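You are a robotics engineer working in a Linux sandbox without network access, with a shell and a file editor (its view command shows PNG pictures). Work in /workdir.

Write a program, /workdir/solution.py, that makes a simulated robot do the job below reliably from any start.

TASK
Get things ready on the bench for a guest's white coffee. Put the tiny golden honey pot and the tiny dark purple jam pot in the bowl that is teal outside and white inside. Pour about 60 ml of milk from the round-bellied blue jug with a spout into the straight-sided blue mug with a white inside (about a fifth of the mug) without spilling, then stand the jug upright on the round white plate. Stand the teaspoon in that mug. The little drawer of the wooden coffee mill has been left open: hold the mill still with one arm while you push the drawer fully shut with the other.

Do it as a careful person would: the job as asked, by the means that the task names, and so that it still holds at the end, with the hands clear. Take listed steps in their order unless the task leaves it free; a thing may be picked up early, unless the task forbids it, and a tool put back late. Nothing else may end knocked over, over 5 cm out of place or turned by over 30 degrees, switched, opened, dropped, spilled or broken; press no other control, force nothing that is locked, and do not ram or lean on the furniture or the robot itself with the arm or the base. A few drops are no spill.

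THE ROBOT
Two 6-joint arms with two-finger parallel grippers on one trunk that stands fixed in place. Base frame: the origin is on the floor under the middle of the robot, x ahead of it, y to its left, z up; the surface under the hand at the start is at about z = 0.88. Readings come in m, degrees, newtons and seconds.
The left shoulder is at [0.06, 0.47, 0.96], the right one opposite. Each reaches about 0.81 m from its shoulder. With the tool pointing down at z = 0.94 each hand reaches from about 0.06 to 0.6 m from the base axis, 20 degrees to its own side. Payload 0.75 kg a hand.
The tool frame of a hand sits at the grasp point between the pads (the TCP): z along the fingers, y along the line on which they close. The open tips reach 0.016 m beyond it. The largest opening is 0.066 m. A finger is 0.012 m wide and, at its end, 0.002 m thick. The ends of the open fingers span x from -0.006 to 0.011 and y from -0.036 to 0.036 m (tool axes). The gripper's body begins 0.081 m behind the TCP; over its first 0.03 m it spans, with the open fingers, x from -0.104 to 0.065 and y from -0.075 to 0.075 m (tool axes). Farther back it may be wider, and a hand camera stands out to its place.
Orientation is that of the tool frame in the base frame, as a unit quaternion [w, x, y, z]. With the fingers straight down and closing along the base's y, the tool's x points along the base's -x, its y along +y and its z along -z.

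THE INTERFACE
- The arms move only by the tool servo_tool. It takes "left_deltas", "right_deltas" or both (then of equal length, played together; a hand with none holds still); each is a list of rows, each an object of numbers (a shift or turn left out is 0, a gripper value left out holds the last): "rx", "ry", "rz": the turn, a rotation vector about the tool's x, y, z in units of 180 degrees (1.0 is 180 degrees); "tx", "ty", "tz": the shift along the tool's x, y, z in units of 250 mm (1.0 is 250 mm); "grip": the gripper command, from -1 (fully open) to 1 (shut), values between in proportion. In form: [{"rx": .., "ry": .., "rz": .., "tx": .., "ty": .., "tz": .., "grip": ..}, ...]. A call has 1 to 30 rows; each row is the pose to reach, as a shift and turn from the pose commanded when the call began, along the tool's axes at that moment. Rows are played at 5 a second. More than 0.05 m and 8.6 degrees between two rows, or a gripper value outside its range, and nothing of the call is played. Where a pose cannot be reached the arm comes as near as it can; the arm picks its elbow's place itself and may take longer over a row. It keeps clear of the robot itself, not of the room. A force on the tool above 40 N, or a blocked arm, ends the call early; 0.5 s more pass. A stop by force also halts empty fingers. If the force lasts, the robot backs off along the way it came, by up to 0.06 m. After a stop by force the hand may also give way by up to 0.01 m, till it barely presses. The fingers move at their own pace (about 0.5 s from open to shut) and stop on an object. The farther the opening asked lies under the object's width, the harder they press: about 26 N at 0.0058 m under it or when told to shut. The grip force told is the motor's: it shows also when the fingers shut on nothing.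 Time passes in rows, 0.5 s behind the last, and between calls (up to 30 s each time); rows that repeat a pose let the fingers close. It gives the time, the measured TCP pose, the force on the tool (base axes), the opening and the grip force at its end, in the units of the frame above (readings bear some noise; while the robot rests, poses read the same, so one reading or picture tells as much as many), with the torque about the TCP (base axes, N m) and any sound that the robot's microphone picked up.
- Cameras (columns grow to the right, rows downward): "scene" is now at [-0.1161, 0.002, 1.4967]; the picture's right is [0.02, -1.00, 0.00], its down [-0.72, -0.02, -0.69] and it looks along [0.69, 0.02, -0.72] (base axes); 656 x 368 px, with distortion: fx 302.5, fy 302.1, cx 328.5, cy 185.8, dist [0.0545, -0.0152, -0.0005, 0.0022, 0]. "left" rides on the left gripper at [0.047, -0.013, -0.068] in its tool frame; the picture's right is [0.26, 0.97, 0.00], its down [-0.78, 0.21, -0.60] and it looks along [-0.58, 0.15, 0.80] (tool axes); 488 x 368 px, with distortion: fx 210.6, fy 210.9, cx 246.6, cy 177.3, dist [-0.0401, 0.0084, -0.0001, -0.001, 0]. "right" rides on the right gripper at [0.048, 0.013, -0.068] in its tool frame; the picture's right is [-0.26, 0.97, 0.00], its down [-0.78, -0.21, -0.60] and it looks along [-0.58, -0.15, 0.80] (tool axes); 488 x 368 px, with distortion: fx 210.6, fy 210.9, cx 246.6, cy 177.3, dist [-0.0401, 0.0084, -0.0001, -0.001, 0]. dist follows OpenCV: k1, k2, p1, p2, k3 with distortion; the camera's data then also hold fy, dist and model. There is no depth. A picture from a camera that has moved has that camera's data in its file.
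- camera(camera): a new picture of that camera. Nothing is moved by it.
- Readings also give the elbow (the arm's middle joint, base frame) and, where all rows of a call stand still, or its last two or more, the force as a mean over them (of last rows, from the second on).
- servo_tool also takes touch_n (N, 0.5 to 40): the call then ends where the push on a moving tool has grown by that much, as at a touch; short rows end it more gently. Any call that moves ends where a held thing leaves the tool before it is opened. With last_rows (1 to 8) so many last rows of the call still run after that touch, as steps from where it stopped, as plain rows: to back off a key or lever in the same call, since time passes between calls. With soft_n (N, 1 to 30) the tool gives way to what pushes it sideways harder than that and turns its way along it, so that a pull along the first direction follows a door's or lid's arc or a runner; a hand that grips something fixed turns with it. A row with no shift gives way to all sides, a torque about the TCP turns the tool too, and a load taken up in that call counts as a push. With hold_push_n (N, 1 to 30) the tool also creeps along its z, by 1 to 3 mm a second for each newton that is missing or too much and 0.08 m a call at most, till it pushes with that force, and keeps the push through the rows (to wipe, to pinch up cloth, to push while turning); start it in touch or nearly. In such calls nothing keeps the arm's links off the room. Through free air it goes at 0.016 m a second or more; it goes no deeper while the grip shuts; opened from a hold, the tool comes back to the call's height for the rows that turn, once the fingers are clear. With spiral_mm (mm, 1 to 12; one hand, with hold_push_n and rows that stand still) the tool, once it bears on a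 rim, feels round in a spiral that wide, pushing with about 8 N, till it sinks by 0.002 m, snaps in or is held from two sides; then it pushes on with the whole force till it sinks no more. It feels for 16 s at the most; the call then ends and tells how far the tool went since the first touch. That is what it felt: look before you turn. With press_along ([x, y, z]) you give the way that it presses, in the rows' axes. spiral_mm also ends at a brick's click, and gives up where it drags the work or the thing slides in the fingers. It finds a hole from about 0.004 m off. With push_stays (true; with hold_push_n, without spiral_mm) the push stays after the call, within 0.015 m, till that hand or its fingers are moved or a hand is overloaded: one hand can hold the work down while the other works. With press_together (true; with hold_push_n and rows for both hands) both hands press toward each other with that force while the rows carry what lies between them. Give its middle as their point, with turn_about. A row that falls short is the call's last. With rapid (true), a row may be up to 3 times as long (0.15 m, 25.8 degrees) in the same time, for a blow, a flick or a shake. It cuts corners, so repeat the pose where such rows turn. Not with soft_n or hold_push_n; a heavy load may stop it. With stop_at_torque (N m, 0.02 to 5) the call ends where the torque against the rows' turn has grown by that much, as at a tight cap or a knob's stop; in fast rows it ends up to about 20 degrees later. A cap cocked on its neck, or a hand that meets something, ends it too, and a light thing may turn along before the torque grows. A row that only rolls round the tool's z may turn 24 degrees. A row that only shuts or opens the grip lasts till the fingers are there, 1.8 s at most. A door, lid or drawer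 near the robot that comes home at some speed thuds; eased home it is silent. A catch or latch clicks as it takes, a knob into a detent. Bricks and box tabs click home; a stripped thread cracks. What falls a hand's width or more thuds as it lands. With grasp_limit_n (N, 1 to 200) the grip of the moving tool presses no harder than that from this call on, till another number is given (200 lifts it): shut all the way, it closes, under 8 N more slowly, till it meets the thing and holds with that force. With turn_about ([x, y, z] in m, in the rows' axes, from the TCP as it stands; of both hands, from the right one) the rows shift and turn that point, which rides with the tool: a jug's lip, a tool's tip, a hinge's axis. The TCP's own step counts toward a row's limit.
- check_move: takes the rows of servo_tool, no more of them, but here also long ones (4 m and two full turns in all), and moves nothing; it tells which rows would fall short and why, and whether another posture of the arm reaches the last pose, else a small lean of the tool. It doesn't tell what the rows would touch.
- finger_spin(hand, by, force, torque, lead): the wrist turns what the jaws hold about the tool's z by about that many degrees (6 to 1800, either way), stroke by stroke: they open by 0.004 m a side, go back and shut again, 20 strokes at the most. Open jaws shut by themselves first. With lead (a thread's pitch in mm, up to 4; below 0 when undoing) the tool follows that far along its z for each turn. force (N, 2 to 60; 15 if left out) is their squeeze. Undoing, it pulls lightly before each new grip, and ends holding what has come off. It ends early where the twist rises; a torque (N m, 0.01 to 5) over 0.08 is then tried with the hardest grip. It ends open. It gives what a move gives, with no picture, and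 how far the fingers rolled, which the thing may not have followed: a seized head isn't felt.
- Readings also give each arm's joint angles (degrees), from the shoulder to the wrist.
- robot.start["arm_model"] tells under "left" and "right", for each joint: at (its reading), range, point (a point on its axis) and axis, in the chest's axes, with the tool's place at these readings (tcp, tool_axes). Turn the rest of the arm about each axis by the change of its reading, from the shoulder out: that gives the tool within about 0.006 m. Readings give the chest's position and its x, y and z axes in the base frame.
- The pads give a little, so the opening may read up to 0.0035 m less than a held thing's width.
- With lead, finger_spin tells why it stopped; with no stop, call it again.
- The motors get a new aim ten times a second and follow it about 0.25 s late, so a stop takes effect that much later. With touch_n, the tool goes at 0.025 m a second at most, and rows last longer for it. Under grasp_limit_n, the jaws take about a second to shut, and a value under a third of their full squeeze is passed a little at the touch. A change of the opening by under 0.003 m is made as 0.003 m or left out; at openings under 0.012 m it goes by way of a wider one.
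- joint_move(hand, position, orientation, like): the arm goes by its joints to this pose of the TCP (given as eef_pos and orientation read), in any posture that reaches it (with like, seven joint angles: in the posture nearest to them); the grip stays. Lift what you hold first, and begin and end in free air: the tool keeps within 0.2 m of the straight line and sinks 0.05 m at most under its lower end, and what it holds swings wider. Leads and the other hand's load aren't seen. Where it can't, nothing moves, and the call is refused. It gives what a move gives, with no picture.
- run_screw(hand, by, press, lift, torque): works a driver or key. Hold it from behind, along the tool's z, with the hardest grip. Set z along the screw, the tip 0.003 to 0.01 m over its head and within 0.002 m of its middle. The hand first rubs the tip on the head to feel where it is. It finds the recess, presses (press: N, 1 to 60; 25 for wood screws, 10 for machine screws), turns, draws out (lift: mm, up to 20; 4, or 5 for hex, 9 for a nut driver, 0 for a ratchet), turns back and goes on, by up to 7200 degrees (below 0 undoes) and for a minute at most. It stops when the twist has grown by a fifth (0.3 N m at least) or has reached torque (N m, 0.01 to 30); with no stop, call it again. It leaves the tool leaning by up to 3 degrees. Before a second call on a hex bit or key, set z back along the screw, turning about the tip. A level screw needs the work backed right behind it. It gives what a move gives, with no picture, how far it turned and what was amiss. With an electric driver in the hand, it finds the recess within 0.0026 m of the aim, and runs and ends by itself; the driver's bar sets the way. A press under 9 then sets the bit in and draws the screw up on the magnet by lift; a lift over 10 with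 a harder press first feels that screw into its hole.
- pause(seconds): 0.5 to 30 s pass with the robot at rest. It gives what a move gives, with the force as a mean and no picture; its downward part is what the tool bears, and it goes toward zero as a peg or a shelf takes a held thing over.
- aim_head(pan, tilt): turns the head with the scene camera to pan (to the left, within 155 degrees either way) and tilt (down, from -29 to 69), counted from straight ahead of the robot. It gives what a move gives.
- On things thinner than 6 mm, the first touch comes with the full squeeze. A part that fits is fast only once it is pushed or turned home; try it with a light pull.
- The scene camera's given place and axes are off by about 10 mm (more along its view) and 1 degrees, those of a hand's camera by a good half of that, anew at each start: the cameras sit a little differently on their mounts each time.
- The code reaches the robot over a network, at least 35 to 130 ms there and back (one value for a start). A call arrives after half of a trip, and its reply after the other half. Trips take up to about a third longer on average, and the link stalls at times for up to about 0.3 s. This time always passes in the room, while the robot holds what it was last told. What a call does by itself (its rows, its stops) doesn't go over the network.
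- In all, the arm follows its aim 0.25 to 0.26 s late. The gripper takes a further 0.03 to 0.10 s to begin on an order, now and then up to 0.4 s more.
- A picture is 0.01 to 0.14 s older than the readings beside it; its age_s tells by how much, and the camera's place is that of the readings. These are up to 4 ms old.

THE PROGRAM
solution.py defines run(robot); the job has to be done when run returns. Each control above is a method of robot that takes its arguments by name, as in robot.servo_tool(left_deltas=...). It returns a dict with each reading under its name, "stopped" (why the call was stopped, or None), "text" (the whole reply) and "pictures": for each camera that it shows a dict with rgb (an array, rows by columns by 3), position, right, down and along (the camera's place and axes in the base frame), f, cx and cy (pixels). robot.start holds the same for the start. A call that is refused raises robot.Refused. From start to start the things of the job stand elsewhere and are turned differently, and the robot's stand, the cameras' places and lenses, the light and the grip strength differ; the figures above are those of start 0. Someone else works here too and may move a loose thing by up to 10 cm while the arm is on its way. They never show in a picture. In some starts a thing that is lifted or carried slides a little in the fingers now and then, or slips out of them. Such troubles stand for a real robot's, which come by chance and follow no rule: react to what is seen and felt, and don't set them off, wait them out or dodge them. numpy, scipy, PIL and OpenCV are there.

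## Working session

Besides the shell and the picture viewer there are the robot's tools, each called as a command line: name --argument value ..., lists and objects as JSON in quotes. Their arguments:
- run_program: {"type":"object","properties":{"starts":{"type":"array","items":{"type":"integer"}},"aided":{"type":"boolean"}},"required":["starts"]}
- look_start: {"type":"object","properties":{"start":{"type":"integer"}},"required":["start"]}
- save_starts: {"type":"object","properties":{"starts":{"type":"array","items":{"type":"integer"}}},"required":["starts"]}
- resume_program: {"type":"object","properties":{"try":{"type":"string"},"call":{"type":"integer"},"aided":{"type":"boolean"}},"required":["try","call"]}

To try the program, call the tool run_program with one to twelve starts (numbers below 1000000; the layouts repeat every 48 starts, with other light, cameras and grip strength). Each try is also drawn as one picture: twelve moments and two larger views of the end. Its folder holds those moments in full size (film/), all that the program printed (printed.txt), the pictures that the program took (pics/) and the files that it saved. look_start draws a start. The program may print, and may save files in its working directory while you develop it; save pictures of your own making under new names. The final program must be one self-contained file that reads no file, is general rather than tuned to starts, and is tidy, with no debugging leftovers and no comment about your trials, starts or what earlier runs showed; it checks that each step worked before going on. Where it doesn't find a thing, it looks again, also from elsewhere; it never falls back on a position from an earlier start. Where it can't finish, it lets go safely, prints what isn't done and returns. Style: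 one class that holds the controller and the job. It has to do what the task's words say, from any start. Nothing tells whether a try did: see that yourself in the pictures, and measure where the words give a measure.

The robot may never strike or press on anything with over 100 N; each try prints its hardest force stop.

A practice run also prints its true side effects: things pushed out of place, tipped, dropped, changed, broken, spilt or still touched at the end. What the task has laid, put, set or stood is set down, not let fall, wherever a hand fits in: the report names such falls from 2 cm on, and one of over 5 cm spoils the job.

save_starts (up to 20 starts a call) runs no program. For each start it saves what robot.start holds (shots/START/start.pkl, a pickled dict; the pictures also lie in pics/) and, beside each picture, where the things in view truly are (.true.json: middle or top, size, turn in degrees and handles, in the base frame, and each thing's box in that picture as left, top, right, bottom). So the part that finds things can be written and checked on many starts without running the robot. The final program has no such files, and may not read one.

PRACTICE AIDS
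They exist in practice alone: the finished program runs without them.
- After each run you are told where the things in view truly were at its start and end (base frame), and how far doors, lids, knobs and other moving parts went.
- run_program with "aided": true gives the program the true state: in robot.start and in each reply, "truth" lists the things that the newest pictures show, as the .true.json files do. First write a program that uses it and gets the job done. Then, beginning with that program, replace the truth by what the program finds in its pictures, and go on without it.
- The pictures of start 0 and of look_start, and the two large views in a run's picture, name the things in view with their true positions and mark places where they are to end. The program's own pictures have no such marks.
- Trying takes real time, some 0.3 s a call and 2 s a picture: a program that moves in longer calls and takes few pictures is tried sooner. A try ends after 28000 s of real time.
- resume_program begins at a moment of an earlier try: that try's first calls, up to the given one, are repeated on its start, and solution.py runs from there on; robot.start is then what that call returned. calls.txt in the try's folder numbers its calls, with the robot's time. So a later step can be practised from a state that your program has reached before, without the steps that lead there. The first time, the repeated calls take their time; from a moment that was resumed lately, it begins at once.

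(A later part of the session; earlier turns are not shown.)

```bash
cd /workdir/dev; head -c 29000 src/f_job.py
```

```text
    # ------------------------------------------------------------------ the pots

    def lettering(self, view, name):
        """The share of dark marks where a pot's lid should be; the bare bowl has none."""
        lid = self.project(view, moved(self.pose(name), ring(0.017, 0.041)))
        inside = (self.paint([Record(pixels=lid)], view.size) >= 0) & ~self.screen(view)
        size = int(0.4 * np.ptp(lid, axis=0).max()) | 1
        marks = cv2.morphologyEx(2 * np.log(view.shade[..., 2]), cv2.MORPH_BLACKHAT, np.ones((size, size))) > 0.25
        self.debug("check", view, name, marks[inside].sum() / (inside.sum() + 1))
        return marks[inside].sum() / (inside.sum() + 1)

    def put_pot(self, name):
        """Stand a pot in the bowl, to one side of the middle and across from a pot that is there."""
        if self.things[name].holder == "bowl":
            return
        self.glance(name, "bowl")
        heading, lean, roll = grid(np.arange(24) * 15 * DEG, np.array([0, 15, 30]) * DEG, (0, np.pi))
        grip = Record(grasps=fingertips(0, 0.017, heading, lean, roll), costs=0.004 * lean,
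                      opening=OPEN, widths=(0.03, 0.047))
        sides, offset = np.arange(8) * 45 * DEG, 0.019
        for other in self.known():
            if self.things[other].holder == "bowl":
                x, y = self.own_pose(other)[:2, 3]
                sides, offset = np.arctan2(-y, -x) + np.zeros(1), np.clip(0.044 - np.hypot(x, y), 0.015, 0.028)
        side, spin = grid(sides, np.arange(12) * 30 * DEG)
        goals = turn("z", side) @ shift(offset, 0, BOWL_FLOOR) @ turn("z", spin)
        hand = self.move(name, grip, Record(holder="bowl", goals=goals, costs=0.0, above=0.08, opening=0.054))
        if self.lettering(self.look(hand), name) < 0.06:
            self.forget(name)
            raise RuntimeError(f"the {name} is not in the bowl")

    # ------------------------------------------------------------------ the milk

    def pouring(self, azimuth, skew, tilt):
        """The jug's pose with its lip over the mug: its foot swung up toward an azimuth, its spout turned by skew."""
        tilts = np.array([36, 42, 50, 60, 80]) * DEG
        back, above = (np.interp(tilt, tilts, row) * MM for row in ((12, 9, 6, 5, 5), (53, 48, 39, 29, 23)))
        return (shift(*self.pose("mug")[:3, 3]) @ turn("z", azimuth) @ shift(back, 0, MUG_RIM + above)
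                @ turn("y", -np.asarray(tilt)) @ turn("z", skew) @ shift(*-JUG_LIP))

    def pour_merits(self, grasps):
        """Ways to pour (azimuth, skew), and the merit of each grasp (rows) for each of them (columns)."""
        ways = grid(np.arange(36) * 10 * DEG, np.arange(-32, 33, 8) * DEG)
        stations = self.pouring(*ways[..., None], np.array([78, 36, 50, 64]) * DEG)
        gaps = self.load_gaps("right", "jug", grasps, stations, 0.006)
        merits = np.min([self.merit("right", stations[:, i] @ grasps[:, None], gaps + 0.003) for i in (0, 1)], 0)
        return ways.T, np.where(gaps > 0, merits - 0.012 * np.abs(ways[1]), -1)

    def take_jug(self):
        """Take the jug by its handle in the right hand; if need be, first turn it on the bench by its neck."""
        if self.held("right") == "jug" and self.width("right") < 0.02:
            return
        lean, roll = grid(np.array([17, 22, 26]) * DEG, (0, np.pi))
        handle = Record(grasps=fingertips(0.0395, 0.0552 - 0.008 * lean, np.pi, lean, roll), opening=0.03,
                        widths=(0.002, 0.016))
        prospects = self.pour_merits(handle.grasps)[1].max(1) - 0.02 * np.abs(lean - 22 * DEG)
        self.debug("note", "prospects", prospects.round(4))
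        if prospects.max() < -0.5:
            raise RuntimeError("the mug is out of reach")

        def merits(stands):
            poses = stands[:, None] @ handle.grasps
            gaps = self.grasp_gaps("right", poses, handle.opening, ("jug", "bench"))
            return np.where(gaps > 0.003, self.merit("right", poses, gaps) + prospects - prospects.max(), -1)

        for _ in range(2):
            if self.things["jug"].holder not in HANDS and merits(self.pose("jug")[None]).max() > -0.003:
                break
            place = self.bench_place("jug")
            place.costs = place.costs - 2 * merits(place.goals).max(1)
            best = np.argsort(place.costs)[:80]
            place.goals, place.costs = place.goals[best], place.costs[best]
            heading, lean, roll = grid(np.r_[-40:41:20, 140:221:20] * DEG, np.array([5, 20, 35, 45]) * DEG, (0, np.pi))
            neck = Record(grasps=fingertips(0, 0.08, heading, lean, roll) @ shift(z=0.004), opening=OPEN,
                          costs=0.002 * np.abs(np.sin(heading)) + 0.002 * lean, widths=(0.05, 0.064))
            self.look(self.move("jug", neck, place), "jug")
            self.park("left")
        choices = merits(self.pose("jug")[None])[0]
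        self.debug("note", "handle grasps", choices.round(4))
        if choices.max() < -0.5:
            raise RuntimeError("the jug's handle is out of reach")
        self.pick("right", "jug", handle.grasps[choices.argmax()], handle)

    def watch_post(self, stations):
        """The merit and pose of the left hand that keeps off the jug's stations and sees past the first into the mug."""
        mug, later = self.pose("mug")[:3, 3], self.tool_for("jug", stations)
        heading, roll, pitch, distance = grid(np.arange(24) * 15 * DEG, np.arange(8) * 45 * DEG,
                                              np.array([-25, -10, 5]) * DEG, (0.16, 0.2, 0.25, 0.3))
        eyes = (shift(*mug) @ shift(z=MUG_RIM) @ pointing(heading, 30 * DEG, roll) @ shift(z=-distance)
                @ turn("x", pitch))
        poses = eyes @ np.linalg.inv(self.mount["left"])
        gaps = self.clearance("left", poses, OPEN, later=later)
        free = gaps > 0.003
        if not free.any():
            return -1.0, None
        around = heading[free, None] + np.linspace(-50, 50, 7) * DEG
        marks = mug + np.stack(np.broadcast_arrays(np.cos(around), np.sin(around), 0.6), -1) * MUG_RADIUS
        rays = marks[..., None, :] + (eyes[free, None, :3, 3] - marks)[..., None, :] * np.linspace(0.3, 1, 9)[:, None]
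        jug = self.things["jug"].balls
        centres, radii = self.arm_balls("right", self.solve("right", later[0]), 0.006)
        centres, radii = np.r_[centres, moved(stations[0], jug[:, :3])], np.r_[radii, jug[:, 3]]
        clear = (np.linalg.norm(rays[..., None, :] - centres, axis=-1) - radii).min((-1, -2)) > 0.004
        x, y, z = (np.linalg.inv(eyes[free]) @ stations[0] @ shift(z=0.06))[:, :3, 3].T
        jug_aside = ramp(np.hypot(0.5 * x, y + 0.35 * z) / z, 0.35, 0.7)
        merits = (self.merit("left", poses[free], gaps[free] / 2) - 0.04 * distance[free] - 0.006 * jug_aside
                  - 0.03 * ramp(clear.mean(1), 0.9, 0))
        return merits.max(), poses[free][merits.argmax()]

    def plan_pour(self):
        """The way to pour with the jug as it is held, and the left hand's post for watching."""
        ways, merits = self.pour_merits(np.linalg.inv(self.own_pose("jug"))[None])
        plans = []
        for i in np.argsort(-merits[0])[:16]:
            if merits[0, i] > -0.5:
                merit, post = self.watch_post(self.pouring(*ways[i], np.array([36, 56, 76]) * DEG))
                plans.append((merits[0, i] + merit, ways[i], post))
        merit, way, post = max(plans, key=lambda plan: plan[0], default=(-1, None, None))
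        if merit < -0.5:
            raise RuntimeError("there is no room to pour")
        self.debug("note", "pour plan", round(merit, 4), way / DEG, post[:3, 3].round(3))
        return way, post

    def mug_wall(self, view, heights, span):
        """The log colours of the mug's far inner wall, by height (rows) and way round, and where they are in sight."""
        mug = self.pose("mug")
        eye = moved(np.linalg.inv(mug), view.pose[None, :3, 3])[0]
        around = np.arctan2(-eye[1], -eye[0]) + np.arange(-span, span + DEG, 2.5 * DEG)
        wall = np.stack(np.broadcast_arrays(MUG_RADIUS * np.cos(around), MUG_RADIUS * np.sin(around), heights[:, None]), -1)
        mouth = wall + (eye - wall) * (MUG_RIM - wall[..., 2:]) / (eye[2] - wall[..., 2:])
        pixels = self.project(view, moved(mug, wall.reshape(-1, 3))).reshape(wall.shape[:2] + (2,))
        clear = np.hypot(mouth[..., 0], mouth[..., 1]) < MUG_RADIUS - 0.001
        clear &= self.sample(np.float32(~self.misleading(view, "mug")), pixels) > 0.9
        return 2 * np.log(self.sample(view.shade, pixels) + 1e-3), clear

    def milk_in_mug(self, view, least, most):
        """Millilitres in the mug, between two bounds, by the line that the milk draws on the wall; None without one."""
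        heights = np.arange(5, 45, 0.5) * MM
        colours, clear = self.mug_wall(view, heights, 60 * DEG)
        clear = clear[:-4] & clear[4:]
        steps = np.abs(cv2.blur((colours[:-4] - colours[4:]).mean(-1) * clear, (7, 1)))
        strength = (np.minimum(steps, 0.2) * clear).sum(1) / (clear.sum(1) + 8)
        volumes = (heights[2:-2] - MUG_FLOOR) * np.pi * MUG_RADIUS ** 2 * 1e6
        self.debug("milk", view, heights[strength.argmax() + 2], strength, clear)
        strength[(volumes < least) | (volumes > most)] = 0
        return volumes[strength.argmax()] if strength.max() > 0.05 else None

    def tip_jug(self, way, tilt, pace):
        tilts = np.linspace(tilt_of(self.pose("jug")), tilt, 40)[1:]
        self.follow("right", self.tool_for("jug", self.pouring(*way, tilts)), pace)

    def pour_portion(self, way, tilt):
        """Tip the jug so far, let the milk run, tip it back and measure what the mug holds."""
        try:
            self.tip_jug(way, tilt, 0.4)
            self.now = self.robot.pause(seconds=2.5)
            self.check_load("right")
            self.look("right")
            reached = tilt_of(self.pose("jug"))
        finally:
            self.tip_jug(way, REST_TILT, 0.6)
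        self.now = self.robot.pause(seconds=1)
        before, degrees = self.poured.ml, max(reached - self.poured.tilt, 0) / DEG
        ml = self.milk_in_mug(self.look("left", "mug", 0.5, loads=False), before - 5, before + 7 * degrees + 20)
        if ml is None:
            ml = before + 4.5 * degrees * (before > 5)
        self.poured = Record(ml=max(ml, before), tilt=max(reached, self.poured.tilt))
        self.debug("note", "portion", round(tilt / DEG, 1), round(reached / DEG, 1), round(ml))

    def pour_milk(self):
        """Pour in portions, each tipped a little farther, while the left hand's camera sees the milk rise."""
        self.glance("jug", "mug")
        self.park("left")
        self.take_jug()
        way, post = self.plan_pour()
        self.travel("right", self.tool_for("jug", self.pouring(*way, REST_TILT)))
        self.look("right")
        self.travel("left", post)
        self.look("left", "mug", 8.0)
        self.settle("right", self.tool_for("jug", self.pouring(*way, REST_TILT)), 0.003)
        tilts = np.arange(50, 92) * DEG
        for _ in range(9):
            gaps = self.clearance("right", self.tool_for("jug", self.pouring(*way, tilts)), 0.006, self.load("right"))
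            limit = tilts[np.cumsum(gaps < -0.004) == 0].max(initial=0)
            if self.poured.ml > MILK_ML - 5 or self.poured.tilt > limit - 1.5 * DEG:
                break
            step = np.clip((MILK_ML + 1 - self.poured.ml) / 5.6, 1.2, 9) * DEG
            self.pour_portion(way, min(self.poured.tilt + step, limit))
        self.park("left")
        if self.poured.ml < MILK_ML - 10:
            raise RuntimeError(f"the mug holds only {self.poured.ml:.0f} ml")
        print(f"The mug holds about {self.poured.ml:.0f} ml of milk.")

    def put_jug(self):
        """Stand the jug on the plate."""
        if self.things["jug"].holder == "plate":
            return
        self.glance("jug", "plate")
        self.take_jug()
        x, y, heading = grid((-0.015, 0, 0.015), (-0.015, 0, 0.015), np.arange(24) * 15 * DEG)
        self.set_down("jug", Record(holder="plate", goals=shift(x, y, PLATE_FLOOR) @ turn("z", heading),
                                    costs=0.15 * np.hypot(x, y), above=0.05, opening=0.03))
        self.loosen("jug", (4, 4, 0), 3)
        view = self.register(self.view("right"), ["plate", "jug"])
        self.debug("note", "jug on plate", (self.own_pose("jug")[:3, 3] / MM).round(), round(tilt_of(self.pose("jug")) / DEG))
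        if "jug" in view.gone or tilt_of(self.pose("jug")) > 15 * DEG:
            self.forget("jug")
            raise RuntimeError("the jug does not stand on the plate")

    # ------------------------------------------------------------------ the spoon

    def streak_in_mug(self, view):
        """How much darker than the white wall beside it something narrow in the mug is."""
        colours, clear = self.mug_wall(view, np.arange(30, 84) * MM, 90 * DEG)
        marks = cv2.morphologyEx(np.where(clear, colours[..., 2], np.float32(-9)), cv2.MORPH_BLACKHAT, np.ones((1, 19)))
        self.debug("check", view, "spoon", np.sort((marks * clear).max(1))[-4])
        return np.sort((marks * clear).max(1))[-4]

    def put_spoon(self):
        """Take the spoon near the end of its handle and stand it in the mug, bowl down."""
        if self.things["spoon"].holder == "mug":
            return
        self.glance("spoon", "mug")
        along, lean, roll = grid((-0.09, -0.08), np.array([0, 15, 30, 40, 50]) * DEG, (0, np.pi))
        grip = Record(grasps=fingertips(along, 0.0005 + 0.005 * np.sin(lean), 0.0, lean, roll),
                      costs=0.001 * roll + 0.1 * (along + 0.09), opening=0.026, widths=(0.0012, 0.013))
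        side, lean, spin = grid(np.arange(12) * 30 * DEG, np.array([10, 22]) * DEG, np.arange(8) * 45 * DEG)
        goals = (turn("z", side) @ shift(-0.025 * lean, 0, MUG_FLOOR + 0.003) @ turn("y", np.pi / 2 + lean)
                 @ turn("x", spin) @ shift(*-SPOON_TIP))
        costs = -0.01 * lean
        if "mill" in self.known():
            ends = moved(self.pose("mug") @ goals, SPOON_END[None])[:, 0]
            costs = costs - 0.06 * self.distance(ends, ["mill"], clutter=False).clip(0, 0.25)
        hand = self.move("spoon", grip, Record(holder="mug", goals=goals, costs=costs, above=0.1, opening=0.03))
        if self.streak_in_mug(self.look(hand)) < 0.25:
            self.park(hand)
            if self.streak_in_mug(self.register(self.view("scene"))) < 0.17:
                self.forget("spoon")
                raise RuntimeError("the spoon is not in the mug")

    # ------------------------------------------------------------------ the mill

    @staticmethod
    def pushing(gap, along, heading, lean, roll, steeper):
        """Fingertips on the drawer's front while it is open by a gap; the wider it is open, the steeper they stand."""
        return shift(y=-DRAWER_FRONT - gap) @ fingertips(along, 0.061, heading, lean - steeper * ramp(gap, 0, 0.08), roll)

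    def before_push(self, push):
        return shift(z=0.02) @ self.pushing(self.drawer_gap() + 0.02, *push)

    def drawer_pushes(self):
        """Ways for shut fingers to bear on the drawer's front and pass over its handle, and their costs."""
        pushes = grid((-0.029, 0, 0.029), np.r_[15:166:15] * DEG, np.r_[40:81:10] * DEG, np.arange(8) * 45 * DEG,
                      (0, 25 * DEG))
        along, heading, lean, roll, steeper = pushes
        balls = np.r_[FINGER_BALLS[1:], FINGER_BALLS[1:] * (1, -1, 1, 1)]
        poses = self.pose("mill") @ self.pushing(self.drawer_gap(), along, heading, lean, roll, 0)
        gaps = (self.distance(moved(poses, balls[:, :3]), ["drawer"], clutter=False) - balls[:, 3]).min(1)
        costs = (0.1 * np.abs(along) - 0.008 * np.sin(heading) * np.sin(lean - steeper / 2)
                 + 0.014 * ramp(gaps, 0.008, 0))
        return pushes[:, gaps > 0], costs[gaps > 0]

    @staticmethod
    def mill_holds():
        """Pinches of the hopper's rim and of the lid's corners: the grasps, where to check their room, and costs."""
        side, slant, heading, lean, roll = grid(np.arange(24) * 15 * DEG, np.array([5, 17, 29]) * DEG,
                                                (np.pi / 2, -np.pi / 2), np.r_[0:61:15] * DEG, (0, np.pi))
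        rims = (turn("z", side) @ shift(HOPPER_RADIUS, 0, HOPPER_RIM) @ turn("y", slant)
                @ fingertips(0, -0.003, heading, lean, roll) @ shift(z=0.01 / np.cos(lean)))
        costs = 0.01 * np.abs(slant - 17 * DEG) + 0.002 * lean
        side, heading, lean, roll = grid(np.r_[45:360:90] * DEG, np.r_[-45:46:15] * DEG, np.r_[60:91:10] * DEG,
                                         (np.pi / 2, -np.pi / 2))
        corners = turn("z", side) @ fingertips(MILL_CORNER, MILL_LID, np.pi + heading, lean, roll)
        return (np.r_[rims, corners], np.r_[rims, corners @ shift(z=-0.016)],
                np.r_[costs, 0.012 + 0.003 * np.abs(heading) - 0.004 * lean])

    def plan_mill(self, opening):
        """Which hand holds the mill and how, and which pushes the drawer and how."""
        holds, checks, hold_costs = self.mill_holds()
        pushes, push_costs = self.drawer_pushes()
        mill, plans = self.pose("mill"), []
        stations = mill @ ([self.pushing(gap, *pushes) for gap in np.linspace(0.009, self.drawer_gap() + 0.01, 4)]
                           + [self.before_push(pushes)])
        for holder, pusher in (HANDS, HANDS[::-1]):
            home = mill @ self.pushing(-0.008, *pushes)
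            reached = np.flatnonzero(~np.isnan(self.solve(pusher, home)[:, 0]))
            gaps = self.clearance(pusher, stations[:, reached], 0.0, near=("drawer",)).min(0)
            merits = np.where(gaps > 0, self.merit(pusher, home[reached], gaps) - push_costs[reached], -1)
            hold_gaps = self.grasp_gaps(holder, mill @ checks, opening, ())
            free = np.flatnonzero(hold_gaps > 0)
            for i in np.argsort(-merits)[:40:3]:
                if merits[i] > -0.5 and len(free):
                    poses = mill @ holds[free]
                    gaps = self.clearance(holder, poses, opening, near=("mill",), later=stations[:, reached[i]])
                    gaps = np.minimum(gaps, 2 * hold_gaps[free])
                    totals = np.where(gaps > 0, merits[i] + self.merit(holder, poses, gaps) - hold_costs[free], -1)
                    plans.append((totals.max(), holder, holds[free[totals.argmax()]], pusher, pushes[:, reached[i]]))
        plan = max(plans, key=lambda plan: plan[0], default=(-1,))
        if plan[0] < -0.5:
            raise RuntimeError("there is no room for both hands at the mill")
        self.debug("note", "mill plan", round(plan[0], 4), plan[1], plan[2][:3, 2:].T.round(3).tolist(), plan[4][0], (plan[4][1:] / DEG).round())
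        return plan[1:]

    def track_mill(self, hand):
        self.loosen("mill", (2, 2, 0), (0, 0, 2))
        self.look(hand)
        return self.pose("mill")

    def push_home(self, holder, pusher, push):
        """Ease the drawer in, step by step, till it holds the fingers back or the mill begins to give way."""
        self.opening[pusher] = 0.0
        gap = self.drawer_gap() + 0.008
        self.travel(pusher, self.pose("mill") @ self.before_push(push), 0.004)
        self.reach(pusher, self.track_mill(pusher) @ self.pushing(gap, *push), 0.002)
        self.settle(pusher, self.track_mill(pusher) @ self.pushing(gap, *push), 0.002)
        mill = self.track_mill(holder)
        for goal in np.array([45, 28, 19, 12, 6, 3, 0, -2.5, -5, -8]) * MM:
            if goal < gap:
                self.follow(pusher, mill @ self.pushing(np.linspace(gap, goal, 8)[1:], *push),
                            0.15 if goal > 0.02 else 0.05, free=goal > 0.015)
                gap = goal
                self.set_drawer(max(gap, 0))
                front = self.track_mill(holder) @ shift(y=-DRAWER_FRONT)
                given = (np.linalg.inv(mill) @ front)[1, 3] + DRAWER_FRONT
                ahead = -(np.linalg.inv(front) @ self.tool(pusher) @ shift(*TIP))[1, 3]
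                self.debug("note", "pushed", round(goal, 4), "given", round(given, 4), "ahead", round(ahead, 4), "z", round((self.tool(pusher) @ shift(*TIP))[2, 3] - BENCH, 4))
                if given > 0.004 or (ahead < 0.005 and (given > 0.0015 or ahead - goal > 0.006)):
                    break
        self.set_drawer(0)
        self.slide(pusher, shift(z=0.007) @ mill @ self.pushing(gap + 0.005, *push), 0.1, free=False)
        self.slide(pusher, shift(z=0.014) @ mill @ self.pushing(max(gap, 0) + 0.018, *push), 0.3, free=False)

    def shut_drawer(self):
        """Hold the mill by its hopper or its lid and push the drawer home with the other hand's fingertips."""
        self.survey("mill")
        pinch = Record(opening=0.034, widths=(0.0005, 0.02))
        holder, hold, pusher, push = self.plan_mill(pinch.opening)
        self.clasp(holder, "mill", hold, pinch)
        self.track_mill(holder)
        self.push_home(holder, pusher, push)
        self.debug("shot", pusher, "mill")
        self.grip(holder, pinch.opening)
        self.withdraw(holder)
        self.survey("mill")
        self.debug("note", "drawer gap", round(self.drawer_gap(), 4))
        if self.drawer_gap() > 0.018:
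            raise RuntimeError("the drawer is still open")

    # ------------------------------------------------------------------ the whole job

    def recover(self):
        """After a mishap: forget what has slipped out, and draw empty hands back from what they touch."""
        for hand in HANDS:
            name = self.held(hand)
            if name and self.width(hand) < self.least_width[hand]:
                self.forget(name)
            if not self.held(hand) and self.clearance(hand, self.tool(hand)[None], self.width(hand))[0] < 0.015:
                self.grip(hand, max(self.opening[hand], min(self.width(hand) + 0.02, OPEN)))
                self.withdraw(hand)

    def put_aside(self):
        """Stand whatever the hands hold on the bench."""
        for name in filter(None, map(self.held, HANDS)):
            self.set_down(name, self.bench_place(name))

    def attempt(self, action, tries):
        """Do a step, with new tries after mishaps; tells whether it got done."""
        for count in range(tries):
            try:
                if count:
                    self.recover()
                action()
                return True
            except (RuntimeError, self.robot.Refused) as trouble:
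                print(f"At {self.now['time']:.0f} s: {trouble}.")
                self.debug("note", "TROUBLE", trouble)
        return False

    def begin(self):
        for hand in HANDS:
            self.view(hand, self.robot.start["pictures"][hand])
        for hand in HANDS:
            self.place_joints(hand, self.solve(hand, self.lookout(hand)))

    def finish(self):
        for hand in sorted(HANDS, key=lambda hand: self.tool(hand)[0, 3]):
            self.park(hand)

    def run(self):
        steps = {"put the honey pot in the bowl": lambda: self.put_pot("honey"),
                 "put the jam pot in the bowl": lambda: self.put_pot("jam"),
                 "pour the milk": self.pour_milk,
                 "stand the jug on the plate": self.put_jug,
                 "stand the teaspoon in the mug": self.put_spoon,
                 "shut the mill's drawer": self.shut_drawer}
        self.attempt(self.begin, 2)
        undone = []
        for description, step in steps.items():
            self.debug("note", "STEP", description)
            if not self.attempt(step, 5):
                undone.append(description)
                self.attempt(self.recover, 1)
                self.attempt(self.put_aside, 3)
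        self.attempt(self.finish, 3)
        print("Not done: " + "; ".join(undone) + "." if undone else "All done.")


def run(robot):
    CoffeeJob(robot).run()
```

```bash
cd /workdir/dev; head -c 29500 src/c_vision.py
```

```text
    # ------------------------------------------------------------------ pictures

    def colour_maps(self, camera, rgb):
        """How much each pixel is of each colour, judged against the colour of the bench."""
        logs = np.log(cv2.GaussianBlur(rgb.astype(np.float32), (0, 0), 0.7) + 4)
        tone = np.dstack([logs[..., 0] - logs[..., 1], logs[..., 2] - logs[..., 1], logs[..., 1]])
        bench = self.bench_colour.get(camera, np.array([0.33, -0.54, 4.7]))
        some = tone[::4, ::4].reshape(-1, 3)
        for window in (1,) if camera in self.bench_colour else (2, 1.5, 1):
            alike = (np.abs(some - bench) < (0.07 * window, 0.13 * window, 0.7)).all(1)
            if alike.mean() > 0.05:
                bench = np.median(some[alike], 0)
        self.bench_colour.setdefault(camera, bench)
        red, blue, light = cv2.split(tone - bench.astype(np.float32))
        maps = {"blue": ramp(blue - np.clip(-1.6 * red, 0, 0.55), 0.08, 0.22) * ramp(red, 0.2, 0.08),
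                "teal": ramp(red, -0.33, -0.45) * ramp(blue, 0.75, 0.6) * ramp(blue, 0, 0.15),
                "gold": ramp(blue + 0.7 * np.maximum(red, 0), -0.12, -0.32) * ramp(red, -0.3, -0.15)}
        maps["white"] = (ramp(blue, 0.16, 0.3) * ramp(red, -0.05, -0.15) * ramp(light, -1.0, -0.6)
                         * (1 - maps["blue"]) * (1 - maps["teal"]))
        maps["wood"] = ramp(red, 0.1, 0.2) * (1 - maps["gold"])
        maps["purple"] = maps["wood"] * ramp(blue, -0.25, 0) * ramp(light, -0.6, -0.9)
        maps["dark"] = ramp(light, -0.6, -1.1) * ramp(red, 0.3, 0.15) * ramp(blue, 0.85, 0.7)
        maps["bench"] = ramp(np.abs(red + 0.5 * blue), 0.14, 0.07) * ramp(np.abs(blue - 0.05), 0.33, 0.2)
        small = cv2.medianBlur(np.ascontiguousarray(rgb[::2, ::2]), 11 if camera == "scene" else 41)
        odd = logs - np.log(cv2.resize(small, rgb.shape[1::-1]).astype(np.float32) + 4)
        odd = np.hypot(2.5 * np.maximum(odd[..., 2] - odd[..., 0], 0), np.maximum(np.abs(odd[..., 1]) - 0.2, 0))
        sharp = np.hypot(*np.gradient(cv2.GaussianBlur(logs, (0, 0), 0.8), axis=(0, 1))).max(2)
        sharp = cv2.morphologyEx(ramp(sharp, 0.03, 0.07), cv2.MORPH_CLOSE, cv2.getStructuringElement(cv2.MORPH_ELLIPSE, (13, 13)))
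        maps["steel"] = np.maximum(ramp(odd, 0.2, 0.55), 1 - maps["bench"]) * cv2.erode(sharp, None)
        return maps

    def view(self, camera, picture=None):
        """Take a picture and prepare it for fitting."""
        if picture is None:
            picture = self.robot.camera(camera=camera)["pictures"][camera]
        given = np.eye(4)
        given[:3] = np.array([picture[key] for key in ("right", "down", "along", "position")]).T
        given[:3, :3] = Rotation.from_matrix(given[:3, :3]).as_matrix()
        if camera in HANDS:
            q = self.joints(camera)
            given = self.mount[camera] = np.linalg.inv(self.read_tool(camera, q)) @ given
            travel = min(1.0, np.abs(q - self.last_view.get(camera, q)).max() / (20 * DEG) + 0.2)
            self.loosen(camera + " base", 0.7 * travel, 0.1 * travel)
            self.last_view[camera] = q
        rgb = picture["rgb"]
        view = Record(camera=camera, given=given, lens=picture, size=rgb.shape[:2],
                      maps=self.colour_maps(camera, rgb),
                      shade=np.sqrt(cv2.GaussianBlur(rgb.astype(np.float32), (0, 0), 0.6) + 2) / 4)
        self.aim(view)
        self.calibrate(view)
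        return view

    def camera_pose(self, view):
        pose = view.given @ nudge(self.state[self.slot[view.camera]])
        return self.tool(view.camera) @ pose if view.camera in HANDS else pose

    def aim(self, view):
        """Bring a view's camera pose up to date with the calibration."""
        view.pose = self.camera_pose(view)
        view.back = np.linalg.inv(view.pose)

    @staticmethod
    def project(view, points):
        x, y, z = moved(view.back, points).T
        x, y = x / np.maximum(z, 0.01), y / np.maximum(z, 0.01)
        lens = view.lens
        k1, k2, p1, p2 = lens.get("dist", np.zeros(4))[:4]
        square = np.minimum(x * x + y * y, 3)
        gain = 1 + k1 * square + k2 * square ** 2 + 2 * (p1 * y + p2 * x)
        return np.c_[lens["cx"] + lens["f"] * (x * gain + p2 * square),
                     lens["cy"] + lens.get("fy", lens["f"]) * (y * gain + p1 * square)]

    @staticmethod
    def sample(image, pixels):
        pixels = pixels.astype(np.float32)
        return cv2.remap(image, pixels[..., 0], pixels[..., 1], cv2.INTER_LINEAR)

    def hulls(self, view, name, pose, pieces=None):
        """The picture outlines of a thing's convex pieces."""
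        result, eye = [], (view.pose - pose)[:3, 3] @ pose[:3, :3]
        for colour, points in self.things[name].pieces if pieces is None else pieces:
            edge_on = np.ptp(points[:, 2]) == 0 and eye[2] - points[0, 2] < 0.2 * np.hypot(*eye[:2])
            points = moved(pose, points)
            if edge_on or moved(view.back, points)[:, 2].min() < 0.012:
                colour = "any"
            pixels = self.project(view, points)
            corners = cv2.convexHull(pixels.astype(np.float32), returnPoints=False)[:, 0]
            pixels = pixels[corners]
            if (pixels.max(0) > 0).all() and (pixels.min(0) < view.size[::-1]).all():
                if moved(view.back, points)[:, 2].max() > 0.02:
                    result.append(Record(name=name, colour=colour, points=points[corners], pixels=pixels))
        return result

    def finger_hulls(self, view, side):
        """The outlines of a finger in its own hand's camera: the tip, and the rest as a screen."""
        tip = [[-2.3, 0, 16], [7.5, 0, 16], [7.5, 1, 16], [-2.3, 1, 16]]
        middle = [[-8.3, 0, -15], [10, 0, -15], [14.4, 12.7, -15], [-8, 12.7, -15]]
        root = [[-18, -1, -55], [16, -1, -55], [27, 32, -55], [-18, 32, -55]]
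        pieces = [(colour, (np.array(points) * MM + (0, self.width(view.camera) / 2, 0)) * (1, side, 1))
                  for colour, points in (("dark", tip + middle), ("any", middle + root))]
        return self.hulls(view, "fingers", self.tool(view.camera), pieces)

    @staticmethod
    def paint(hulls, size, origin=0.0, scale=1.0):
        labels = np.full(size, -1, np.int16)
        for i, hull in enumerate(hulls):
            cv2.fillConvexPoly(labels, np.int32((hull.pixels - origin) * scale * 8), i, shift=3)
        return labels

    def screen(self, view, fingers=True):
        """The pixels that the robot's own parts may hide."""
        hidden = np.zeros(view.size, np.uint8)
        for hand in HANDS:
            if hand != view.camera:
                centres, radii = self.arm_balls(hand, self.joints(hand), self.width(hand))
                depths = moved(view.back, centres)[:, 2]
                for pixel, depth, radius in zip(self.project(view, centres), depths, radii):
                    if depth > 0.04:
                        cv2.circle(hidden, tuple(map(int, pixel)), int(view.lens["f"] * (1.15 * radius + 0.003) / depth), 1, -1)
            elif fingers:
                own = self.paint(self.finger_hulls(view, 1) + self.finger_hulls(view, -1), view.size)
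                hidden |= cv2.dilate(np.uint8(own >= 0), np.ones((9, 9)))
        return hidden > 0

    def range_to(self, view, name, pose):
        """A thing's distance from the camera, for the order of drawing; flat things go first."""
        if name == "drawer":
            pose = pose @ shift(y=-0.05)
        far = np.linalg.norm(pose[:2, 3] - view.pose[:2, 3])
        under = {"plate": 1.0, "bowl": 0.06, "spoon": 0.05}.get(name, 0.0)
        return -1.0 if self.things[name].holder in HANDS else far + under

    def scenery(self, view, names):
        """The outlines of these things from far to near, each with its range."""
        hulls = []
        for name in names:
            pose = self.pose(name)
            for hull in self.hulls(view, name, pose):
                hull.range = self.range_to(view, name, pose)
                hulls.append(hull)
        return sorted(hulls, key=lambda hull: -hull.range)

    def ranges(self, view, names):
        """For each pixel, the range of the nearest of these things."""
        hulls = self.scenery(view, names)
        return np.array([hull.range for hull in hulls] + [9.0], np.float32)[self.paint(hulls, view.size)]

    def match(self, view, hulls, reach, hidden):
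        """Slide outlines over the picture to where they fit best.

        Gives the step in pixels, a score up to 1, the share and the pixels in sight, and the pixels explained.
        """
        coloured = [hull for hull in hulls if hull.colour != "any"]
        nothing = Record(step=np.zeros(2), score=0.0, share=0.0, area=0.0, explained=0.0)
        if not coloured:
            return nothing
        pixels = np.concatenate([hull.pixels for hull in coloured])
        low, high = np.maximum(pixels.min(0), -150), np.minimum(pixels.max(0), np.add(view.size[::-1], 150))
        area = min(np.prod(high - low), 2 * sum(cv2.contourArea(np.float32(hull.pixels)) for hull in coloured))
        scale = min(1.0, 36 / np.sqrt(area + 1))
        origin, size, pad = low - 5 / scale, np.int32((high - low) * scale + 11), int(np.ceil(reach * scale))
        colours = np.array([hull.colour for hull in hulls] + ["none"])[self.paint(hulls, size[::-1], origin, scale)]
        body = (colours != "none") & (colours != "any")
        if not body.any():
            return nothing
        window = np.c_[np.eye(2) * scale, pad - origin * scale]

        def cut(image):
            return cv2.warpAffine(image, window, tuple(size + 2 * pad))

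        def total(image, mask):
            return cv2.matchTemplate(image, np.float32(mask), cv2.TM_CCORR)

        clear = cut(np.uint8(~hidden)).astype(np.float32)
        score, weights, explained = 0.0, 0.0, 0.0
        for colour in np.unique(colours[body]):
            inside = colours == colour
            around = (cv2.dilate(np.uint8(inside), np.ones((7, 7))) > 0) & ~inside & (colours != "any")
            amount = cut(view.maps[colour]) * clear
            found, visible = total(amount, inside), total(clear, inside)
            stray = (total(amount, around) + 0.03 * around.sum()) / (total(clear, around) + 0.06 * around.sum() + 1e-3)
            weight = inside.sum() ** 0.25
            score += weight * (found / (visible + 0.05 * inside.sum()) - stray)
            weights += weight
            explained += 2.5 * found - visible
        best = np.unravel_index(np.argmax(score), score.shape)
        in_sight = total(clear, body)[best]
        return Record(step=(np.array(best[::-1]) - pad) / scale, score=1.1 * score[best] / weights,
                      share=in_sight / body.sum(), area=in_sight / scale ** 2, explained=explained[best] / scale ** 2)

    def outline(self, view, hulls, hidden):
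        """Points along the visible colour borders: hull, place in the room, pixel and normal."""
        labels = self.paint(hulls, view.size)
        colours = np.unique([hull.colour for hull in hulls] + ["none"], return_inverse=True)[1]
        rows = [np.zeros((0, 8))]
        for i, hull in enumerate(hulls):
            if hull.colour == "any":
                continue
            sides = np.roll(hull.pixels, -1, 0) - hull.pixels
            lengths = np.hypot(*sides.T) + 1e-9
            marks = np.r_[0, np.cumsum(lengths)]
            along = np.arange(1.5, marks[-1], 3.0)
            side = np.searchsorted(marks, along) - 1
            share = ((along - marks[side]) / lengths[side])[:, None]
            pixels = hull.pixels[side] + sides[side] * share
            normals = sides[side][:, ::-1] * (1, -1) / lengths[side, None]
            points = hull.points[side] * (1 - share) + np.roll(hull.points, -1, 0)[side] * share
            found = np.c_[np.full(len(side), i), points, pixels, normals]
            found = found[((pixels > 4) & (pixels < np.add(view.size[::-1], -5))).all(1)]
            inner, outer = (tuple(np.int32(found[:, 4:6] + found[:, 6:] * step + 0.5).T[::-1]) for step in (-1, 1.6))
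            rows.append(found[(colours[labels[inner]] == colours[i]) & (colours[labels[outer]] != colours[i])
                              & (labels[outer] < i) & ~hidden[outer]])
        rows = np.concatenate(rows)
        return rows[:, 0].astype(int), rows[:, 1:4], rows[:, 4:6], rows[:, 6:]

    def edges(self, view, colours, pixels, normals, reach):
        """Along each normal, the nearby edge where the colour ends, and the trust in it."""
        steps = np.arange(-reach - 3, reach + 3.1, 0.5)
        lines = pixels[:, None] + normals[:, None] * steps[:, None]
        shade = sum(self.sample(view.shade, lines + side * normals[:, None, ::-1] * (1, -1)) for side in (-1, 0, 1)) / 3
        slope = np.linalg.norm(shade[:, 8:-4] - shade[:, 4:-8], axis=2)
        amount = np.zeros(lines.shape[:2])
        for colour in np.unique(colours):
            amount[colours == colour] = self.sample(view.maps[colour], lines[colours == colour])
        sums = np.cumsum(amount, 1)
        drop = (sums[:, 5:-7] - sums[:, :-12] - sums[:, 12:] + sums[:, 7:-5]) / 5
        steps, rows = steps[6:-6], np.arange(len(pixels))
        merit = np.minimum(slope, 1.5) * np.clip(drop + 0.15, 0, 0.7) * np.exp(-0.8 * (steps / reach) ** 2)
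        best = np.clip(merit.argmax(1), 1, len(steps) - 2)
        for _ in range(2):
            best = np.clip(best + np.argmax([slope[rows, best + k] for k in (-1, 0, 1)], 0) - 1, 1, len(steps) - 2)
        before, peak, after = (slope[rows, best + k] for k in (-1, 0, 1))
        offset = steps[best] + 0.25 * np.clip((before - after) / np.minimum(before - 2 * peak + after, -1e-6), -1, 1)
        return pixels + normals * offset[:, None], ramp(peak, 0.15, 0.5) * ramp(drop[rows, best], 0.02, 0.35)

    def slopes(self, view, names, points, normals):
        """How far points of things move along their picture normals with each entry of the state."""
        here = self.project(view, points)
        push = np.stack([((self.project(view, points + step * 1e-5) - here) * normals).sum(1) for step in np.eye(3)], 1) / 1e-5
        push = np.c_[push, np.cross(points, push)]
        result = -push @ self.sensitivity(lambda: self.camera_pose(view), self.blocks_of(view.camera))
        for name in np.unique(names):
            if name == "fingers":
                own = self.sensitivity(lambda: self.tool(view.camera), self.blocks_of(view.camera))
            else:
                own = self.sensitivity(lambda: self.pose(name), self.blocks_of(name))
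            result[names == name] += push[names == name] @ own
        return result

    def correct(self, view, prior, slopes, misses, weights, tolerance):
        """Robust Kalman step from the prior state; gives the new covariance and what is still missed."""
        misses = misses + slopes @ (self.state - prior)
        step = self.state - prior
        for width in (4, 2, 1.3, 1, 1):
            trust = weights / (1 + ((misses - slopes @ step) / (tolerance * width)) ** 2)
            gain = np.eye(len(prior)) + self.covariance @ (slopes.T @ (slopes * trust[:, None]))
            step = np.linalg.solve(gain, self.covariance @ (slopes.T @ (trust * misses)))
        self.state = prior + step
        self.aim(view)
        return np.linalg.solve(gain, self.covariance), misses - slopes @ step

    def spot(self, view, names):
        """Match things near where they are expected: their marks in the picture, and those that are gone."""
        hidden = self.screen(view, fingers="fingers" not in names)
        ranges = self.ranges(view, self.known())
        marks, gone = [], []
        for name in names:
            if name == "fingers":
                groups = [(self.finger_hulls(view, side), hidden) for side in (1, -1)]
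            else:
                hulls = self.scenery(view, ["mill", "drawer"] if name == "mill" else [name])
                groups = [(hulls, hidden | (ranges < min(hull.range for hull in hulls) - 1e-4))] if hulls else []
            for hulls, covered in groups:
                if not hulls:
                    continue
                point = np.mean([hull.points.mean(0) for hull in hulls[:1 if name == "fingers" else None]], 0)
                slopes = self.slopes(view, np.array([name] * 2), np.array([point] * 2), np.eye(2))
                reach = np.clip(3 * np.sqrt(np.diag(slopes @ self.covariance @ slopes.T).max()) + 3, 5, 50)
                fit = self.match(view, hulls, reach, covered)
                if (fit.share > 0.3 or fit.area > 5000) and fit.score > 0.38:
                    size = np.ptp(np.concatenate([hull.pixels for hull in hulls]), axis=0).min()
                    marks.append(Record(name=name, slopes=slopes, step=fit.step, score=fit.score,
                                        spread=(1.5 + 0.03 * min(size, 150)) / fit.share))
                elif fit.share > 0.6 and fit.score < 0.25:
                    gone.append(name)
                self.debug("spot", view, name, fit.step.round(), round(fit.score, 2), round(fit.share, 2), round(reach))
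        return marks, gone

    def fit(self, view, marks, prior):
        """Move the state from the prior to the marks and on to the edges; gives its covariance and how well things fit."""
        self.state = prior.copy()
        spread = np.repeat([mark.spread for mark in marks], 2)
        self.correct(view, prior, np.concatenate([mark.slopes for mark in marks]),
                     np.concatenate([mark.step for mark in marks]), spread ** -2, 2 * spread)
        spotted = [mark.name for mark in marks]
        spotted += ["drawer"] * ("mill" in spotted)
        hidden = self.screen(view, fingers="fingers" not in spotted)
        for reach in (8, 4, 3):
            if "fingers" in spotted:
                hulls = self.finger_hulls(view, 1) + self.finger_hulls(view, -1)
            else:
                hulls = self.scenery(view, [name for name in self.known() if name not in view.gone])
            for hull in hulls:
                hull.colour = hull.colour if hull.name in spotted else "any"
            index, points, pixels, normals = self.outline(view, hulls, hidden)
            if len(index) < 8:
                self.state = prior
                return self.covariance, {}
            owners, colours = (np.array([getattr(hull, key) for hull in hulls])[index] for key in ("name", "colour"))
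            found, trust = self.edges(view, colours, pixels, normals, reach)
            noise = np.hypot(0.4, 0.4 * MM * view.lens["f"] / moved(view.back, points)[:, 2])
            names, group, counts = np.unique(owners, return_inverse=True, return_counts=True)
            weights = trust * np.minimum(0.5, 14 / counts[group]) / noise ** 2
            covariance, left = self.correct(view, prior, self.slopes(view, owners, points, normals),
                                            ((found - self.project(view, points)) * normals).sum(1),
                                            weights, noise * (0.5 + reach / 4))
        shares = np.bincount(group, (trust > 0.2) & (np.abs(left) < 2 * noise + 0.5)) / counts
        return (covariance + covariance.T) / 2, dict(zip(names[counts > 8].tolist(), shares[counts > 8]))

    def register(self, view, names=None):
        """Fit the expected things to a view and update the state; notes which were seen or are gone."""
        if names is None:
            names = [name for name in self.known() if self.things[name].holder in (None,) + HANDS]
        prior = self.state.copy()
        self.aim(view)
        marks, view.gone = self.spot(view, names)
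        view.seen = {}
        while marks:
            covariance, seen = self.fit(view, marks, prior)
            misfits = [mark for mark in marks if seen.get(mark.name, 1) < np.clip(1 - mark.score, 0.2, 0.35)]
            if not misfits:
                self.covariance, view.seen = covariance, seen
                break
            worst = min(misfits, key=lambda mark: mark.score)
            marks, self.state = [mark for mark in marks if mark is not worst], prior
            view.gone.append(worst.name)
        self.aim(view)
        self.debug("register", view)
        return view

    def calibrate(self, view):
        """Find where a hand's camera sits from its open fingers, unless that is known or they fit badly."""
        if view.camera in self.uncalibrated and self.width(view.camera) > 0.9 * OPEN:
            state, covariance = self.state.copy(), self.covariance.copy()
            if self.register(view, ["fingers"]).seen.get("fingers", 0) > 0.75:
                self.uncalibrated.remove(view.camera)
            else:
                self.state, self.covariance = state, covariance
                self.aim(view)

    def others(self, name):
        return [other for other in self.known() if name not in (other, self.things[other].holder)]

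    def misleading(self, view, name):
        """The pixels that tell nothing about a thing: the robot's, and those of things that look alike."""
        self.aim(view)
        alike = [other for other in self.others(name) if name == "spoon" or {name, other} == {"jug", "mug"}]
        return self.screen(view) | (cv2.dilate(np.uint8(self.ranges(view, alike) < 9), np.ones((5, 5))) > 0)

    def trial(self, views, name):
        """A function that matches a standing thing to the views at a place and heading, and tells how it fits."""
        thing = self.things[name]
        pieces = thing.pieces[:6] if name == "mill" else thing.pieces
        if name == "mill":
            pieces = [("wood", moved(self.own_pose("drawer"), self.things["drawer"].pieces[0][1]))] + pieces
        covers = [(self.misleading(view, name), self.ranges(view, self.others(name))) for view in views]

        def attempt(place, angle, reach):
            pose = shift(place[0], place[1], BENCH) @ turn("z", angle)
            corners = moved(shift(place[0], place[1], BENCH + thing.blob[1] * MM), np.eye(3) * (MM, MM, 0))
            sums = np.array([0, 0, 0, 0, 1e-6])
            for view, (hidden, ranges) in zip(views, covers):
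                here = self.project(view, corners)
                per_metre = (here[:2] - here[2]).T / MM
                size = np.linalg.norm(per_metre) / 1.4 + 1
                fit = self.match(view, self.hulls(view, name, pose, pieces), min(reach * size, 60),
                                 hidden | (ranges < self.range_to(view, name, pose)))
                step = np.clip(np.linalg.lstsq(per_metre, fit.step, rcond=None)[0], -2 * reach, 2 * reach)
                weight = fit.share ** 2 * min(size / 400, 1.5)
                sums += weight * np.r_[step, fit.score, 0, 1]
                sums[3] += fit.explained / (size * thing.blob[2] * MM) ** 2
            score = sums[2] / (sums[4] + 0.15)
            return Record(place=place[:2] + sums[:2] / sums[4], angle=angle, score=score, explained=sums[3],
                          merit=sums[2] if name == "spoon" else score + 0.3 * sums[3])

        return attempt

    def stand(self, name, place, angle, doubt_mm=20):
        """Take a thing to be standing on the bench about there."""
        self.assume(name, shift(place[0], place[1], BENCH) @ turn("z", angle), (doubt_mm, doubt_mm, 0.2),
                    (0.05, 0.05, 12 if self.things[name].turns > 1 else 0))

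    def set_drawer(self, gap):
        self.assume("drawer", shift(y=-gap), (0, 2, 0), 0, holder="mill")

    def drawer_gap(self):
        return -self.own_pose("drawer")[1, 3]

    def measure_drawer(self, views):
        """Find the gap by which the drawer stands open, as the one that explains the views best."""
        mill, gaps, merits = self.pose("mill"), np.arange(0, DRAWER_TRAVEL, 0.003), []
        for gap in gaps:
            self.set_drawer(gap)
            merits.append(self.trial(views, "mill")(mill[:2, 3], heading_of(mill), 0).explained)
        self.debug("drawer", (np.array(merits) - max(merits)).round(2))
        self.set_drawer(gaps[np.argmax(merits)] + 0.003)
        for view in views:
            self.register(view, ["mill"])

    def blobs(self, views, name):
        """The likeliest places on the bench for a thing, by patches of its colour in the views."""
        colour, height, radius = self.things[name].blob
        xs, ys = np.arange(0.14, 0.72, 0.005), np.arange(-0.6, 0.62, 0.005)
        places = np.c_[grid(xs, ys).T, np.full(len(xs) * len(ys), BENCH + height * MM)]
        strength, weights = 0.0, 0.3
        for view in views:
            clear = np.float32(~self.misleading(view, name))
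            pixels = self.project(view, places).reshape(len(xs), len(ys), 2)
            amount, bench = (self.sample(view.maps[key] * clear, pixels) for key in (colour, "bench"))
            patch = cv2.GaussianBlur(amount, (0, 0), radius / 9) - cv2.GaussianBlur(amount, (0, 0), radius / 4)
            strength += patch * (cv2.GaussianBlur(bench, (0, 0), 7) ** 2 if radius < 30 else 1)
            weights += cv2.GaussianBlur(self.sample(clear, pixels), (0, 0), 2)
        strength /= weights
        peaks = ((strength >= cv2.dilate(strength, np.ones((7, 7)))) & (strength > 0.003)).ravel()
        places = places[peaks][np.argsort(-strength.ravel()[peaks])]
        return places[self.distance(places * (1, 1, 0) + (0, 0, BENCH + 0.012), self.others(name), clutter=False) > 0.008]

    def search(self, views, name):
        """Look for a thing standing anywhere on the bench; tells whether it was found."""
        thing, attempt, fits = self.things[name], self.trial(views, name), []
        for place in self.blobs(views, name)[:12 if thing.turns == 1 else 7]:
            angles = np.arange(0, thing.turns, 2) * 2 * np.pi / thing.turns
            fit = max((attempt(place, angle, 0.008 + 0.4 * thing.blob[2] * MM) for angle in angles), key=lambda f: f.merit)
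            angles = fit.angle + np.arange(-3, 4) * np.pi / thing.turns if thing.turns > 1 else angles
            fits.append(max((attempt(fit.place, angle, 0.006) for angle in angles), key=lambda f: f.merit))
            self.debug("candidate", name, round(fits[-1].score, 2), round(fits[-1].merit, 2), fits[-1].place.round(3), round(fits[-1].angle / DEG))
        best = max(fits, key=lambda f: f.score, default=None)
        if best is None or best.score < thing.sure:
            return False
        self.stand(name, best.place, best.angle)
        return True

    def orient(self, views, name):
        """Try all headings of a fitted thing on the views, and fit it anew if another is better."""
        pose, attempt = self.pose(name), self.trial(views, name)
        angles = heading_of(pose) + np.arange(36) * 10 * DEG
        merits = np.array([attempt(pose[:2, 3], angle, 0).explained for angle in angles])
        self.debug("orient", name, round(angles[0] / DEG), (merits - merits[0]).round(2))
        if merits.max() > merits[0] + 0.05:
            self.stand(name, pose[:2, 3], angles[merits.argmax()], 6)
            for view in views:
                self.register(view, [name])

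    def locate(self, views):
        """Find whatever is unknown or has moved, in a view of the head and views of the hands."""
        for name in self.register(views[0]).gone:
            self.things[name].pose = None
        lost = [name for name, thing in self.things.items() if thing.pose is None and thing.blob]
        large = [name for name in lost if self.things[name].blob[2] > 30]
        if "mill" in lost:
            self.set_drawer(0.75 * DRAWER_TRAVEL)
        for names, usable in ((large, views[:1]), (lost, views)):
            found = [name for name in names if self.things[name].pose is None and self.search(usable, name)]
            self.register(views[0], found)
            for view in views[1:]:
                self.register(view)
            for name in set(found) & set(large):
                if self.things[name].turns > 1:
                    self.orient(views, name)
        if "mill" in self.known():
            self.measure_drawer(views)
```

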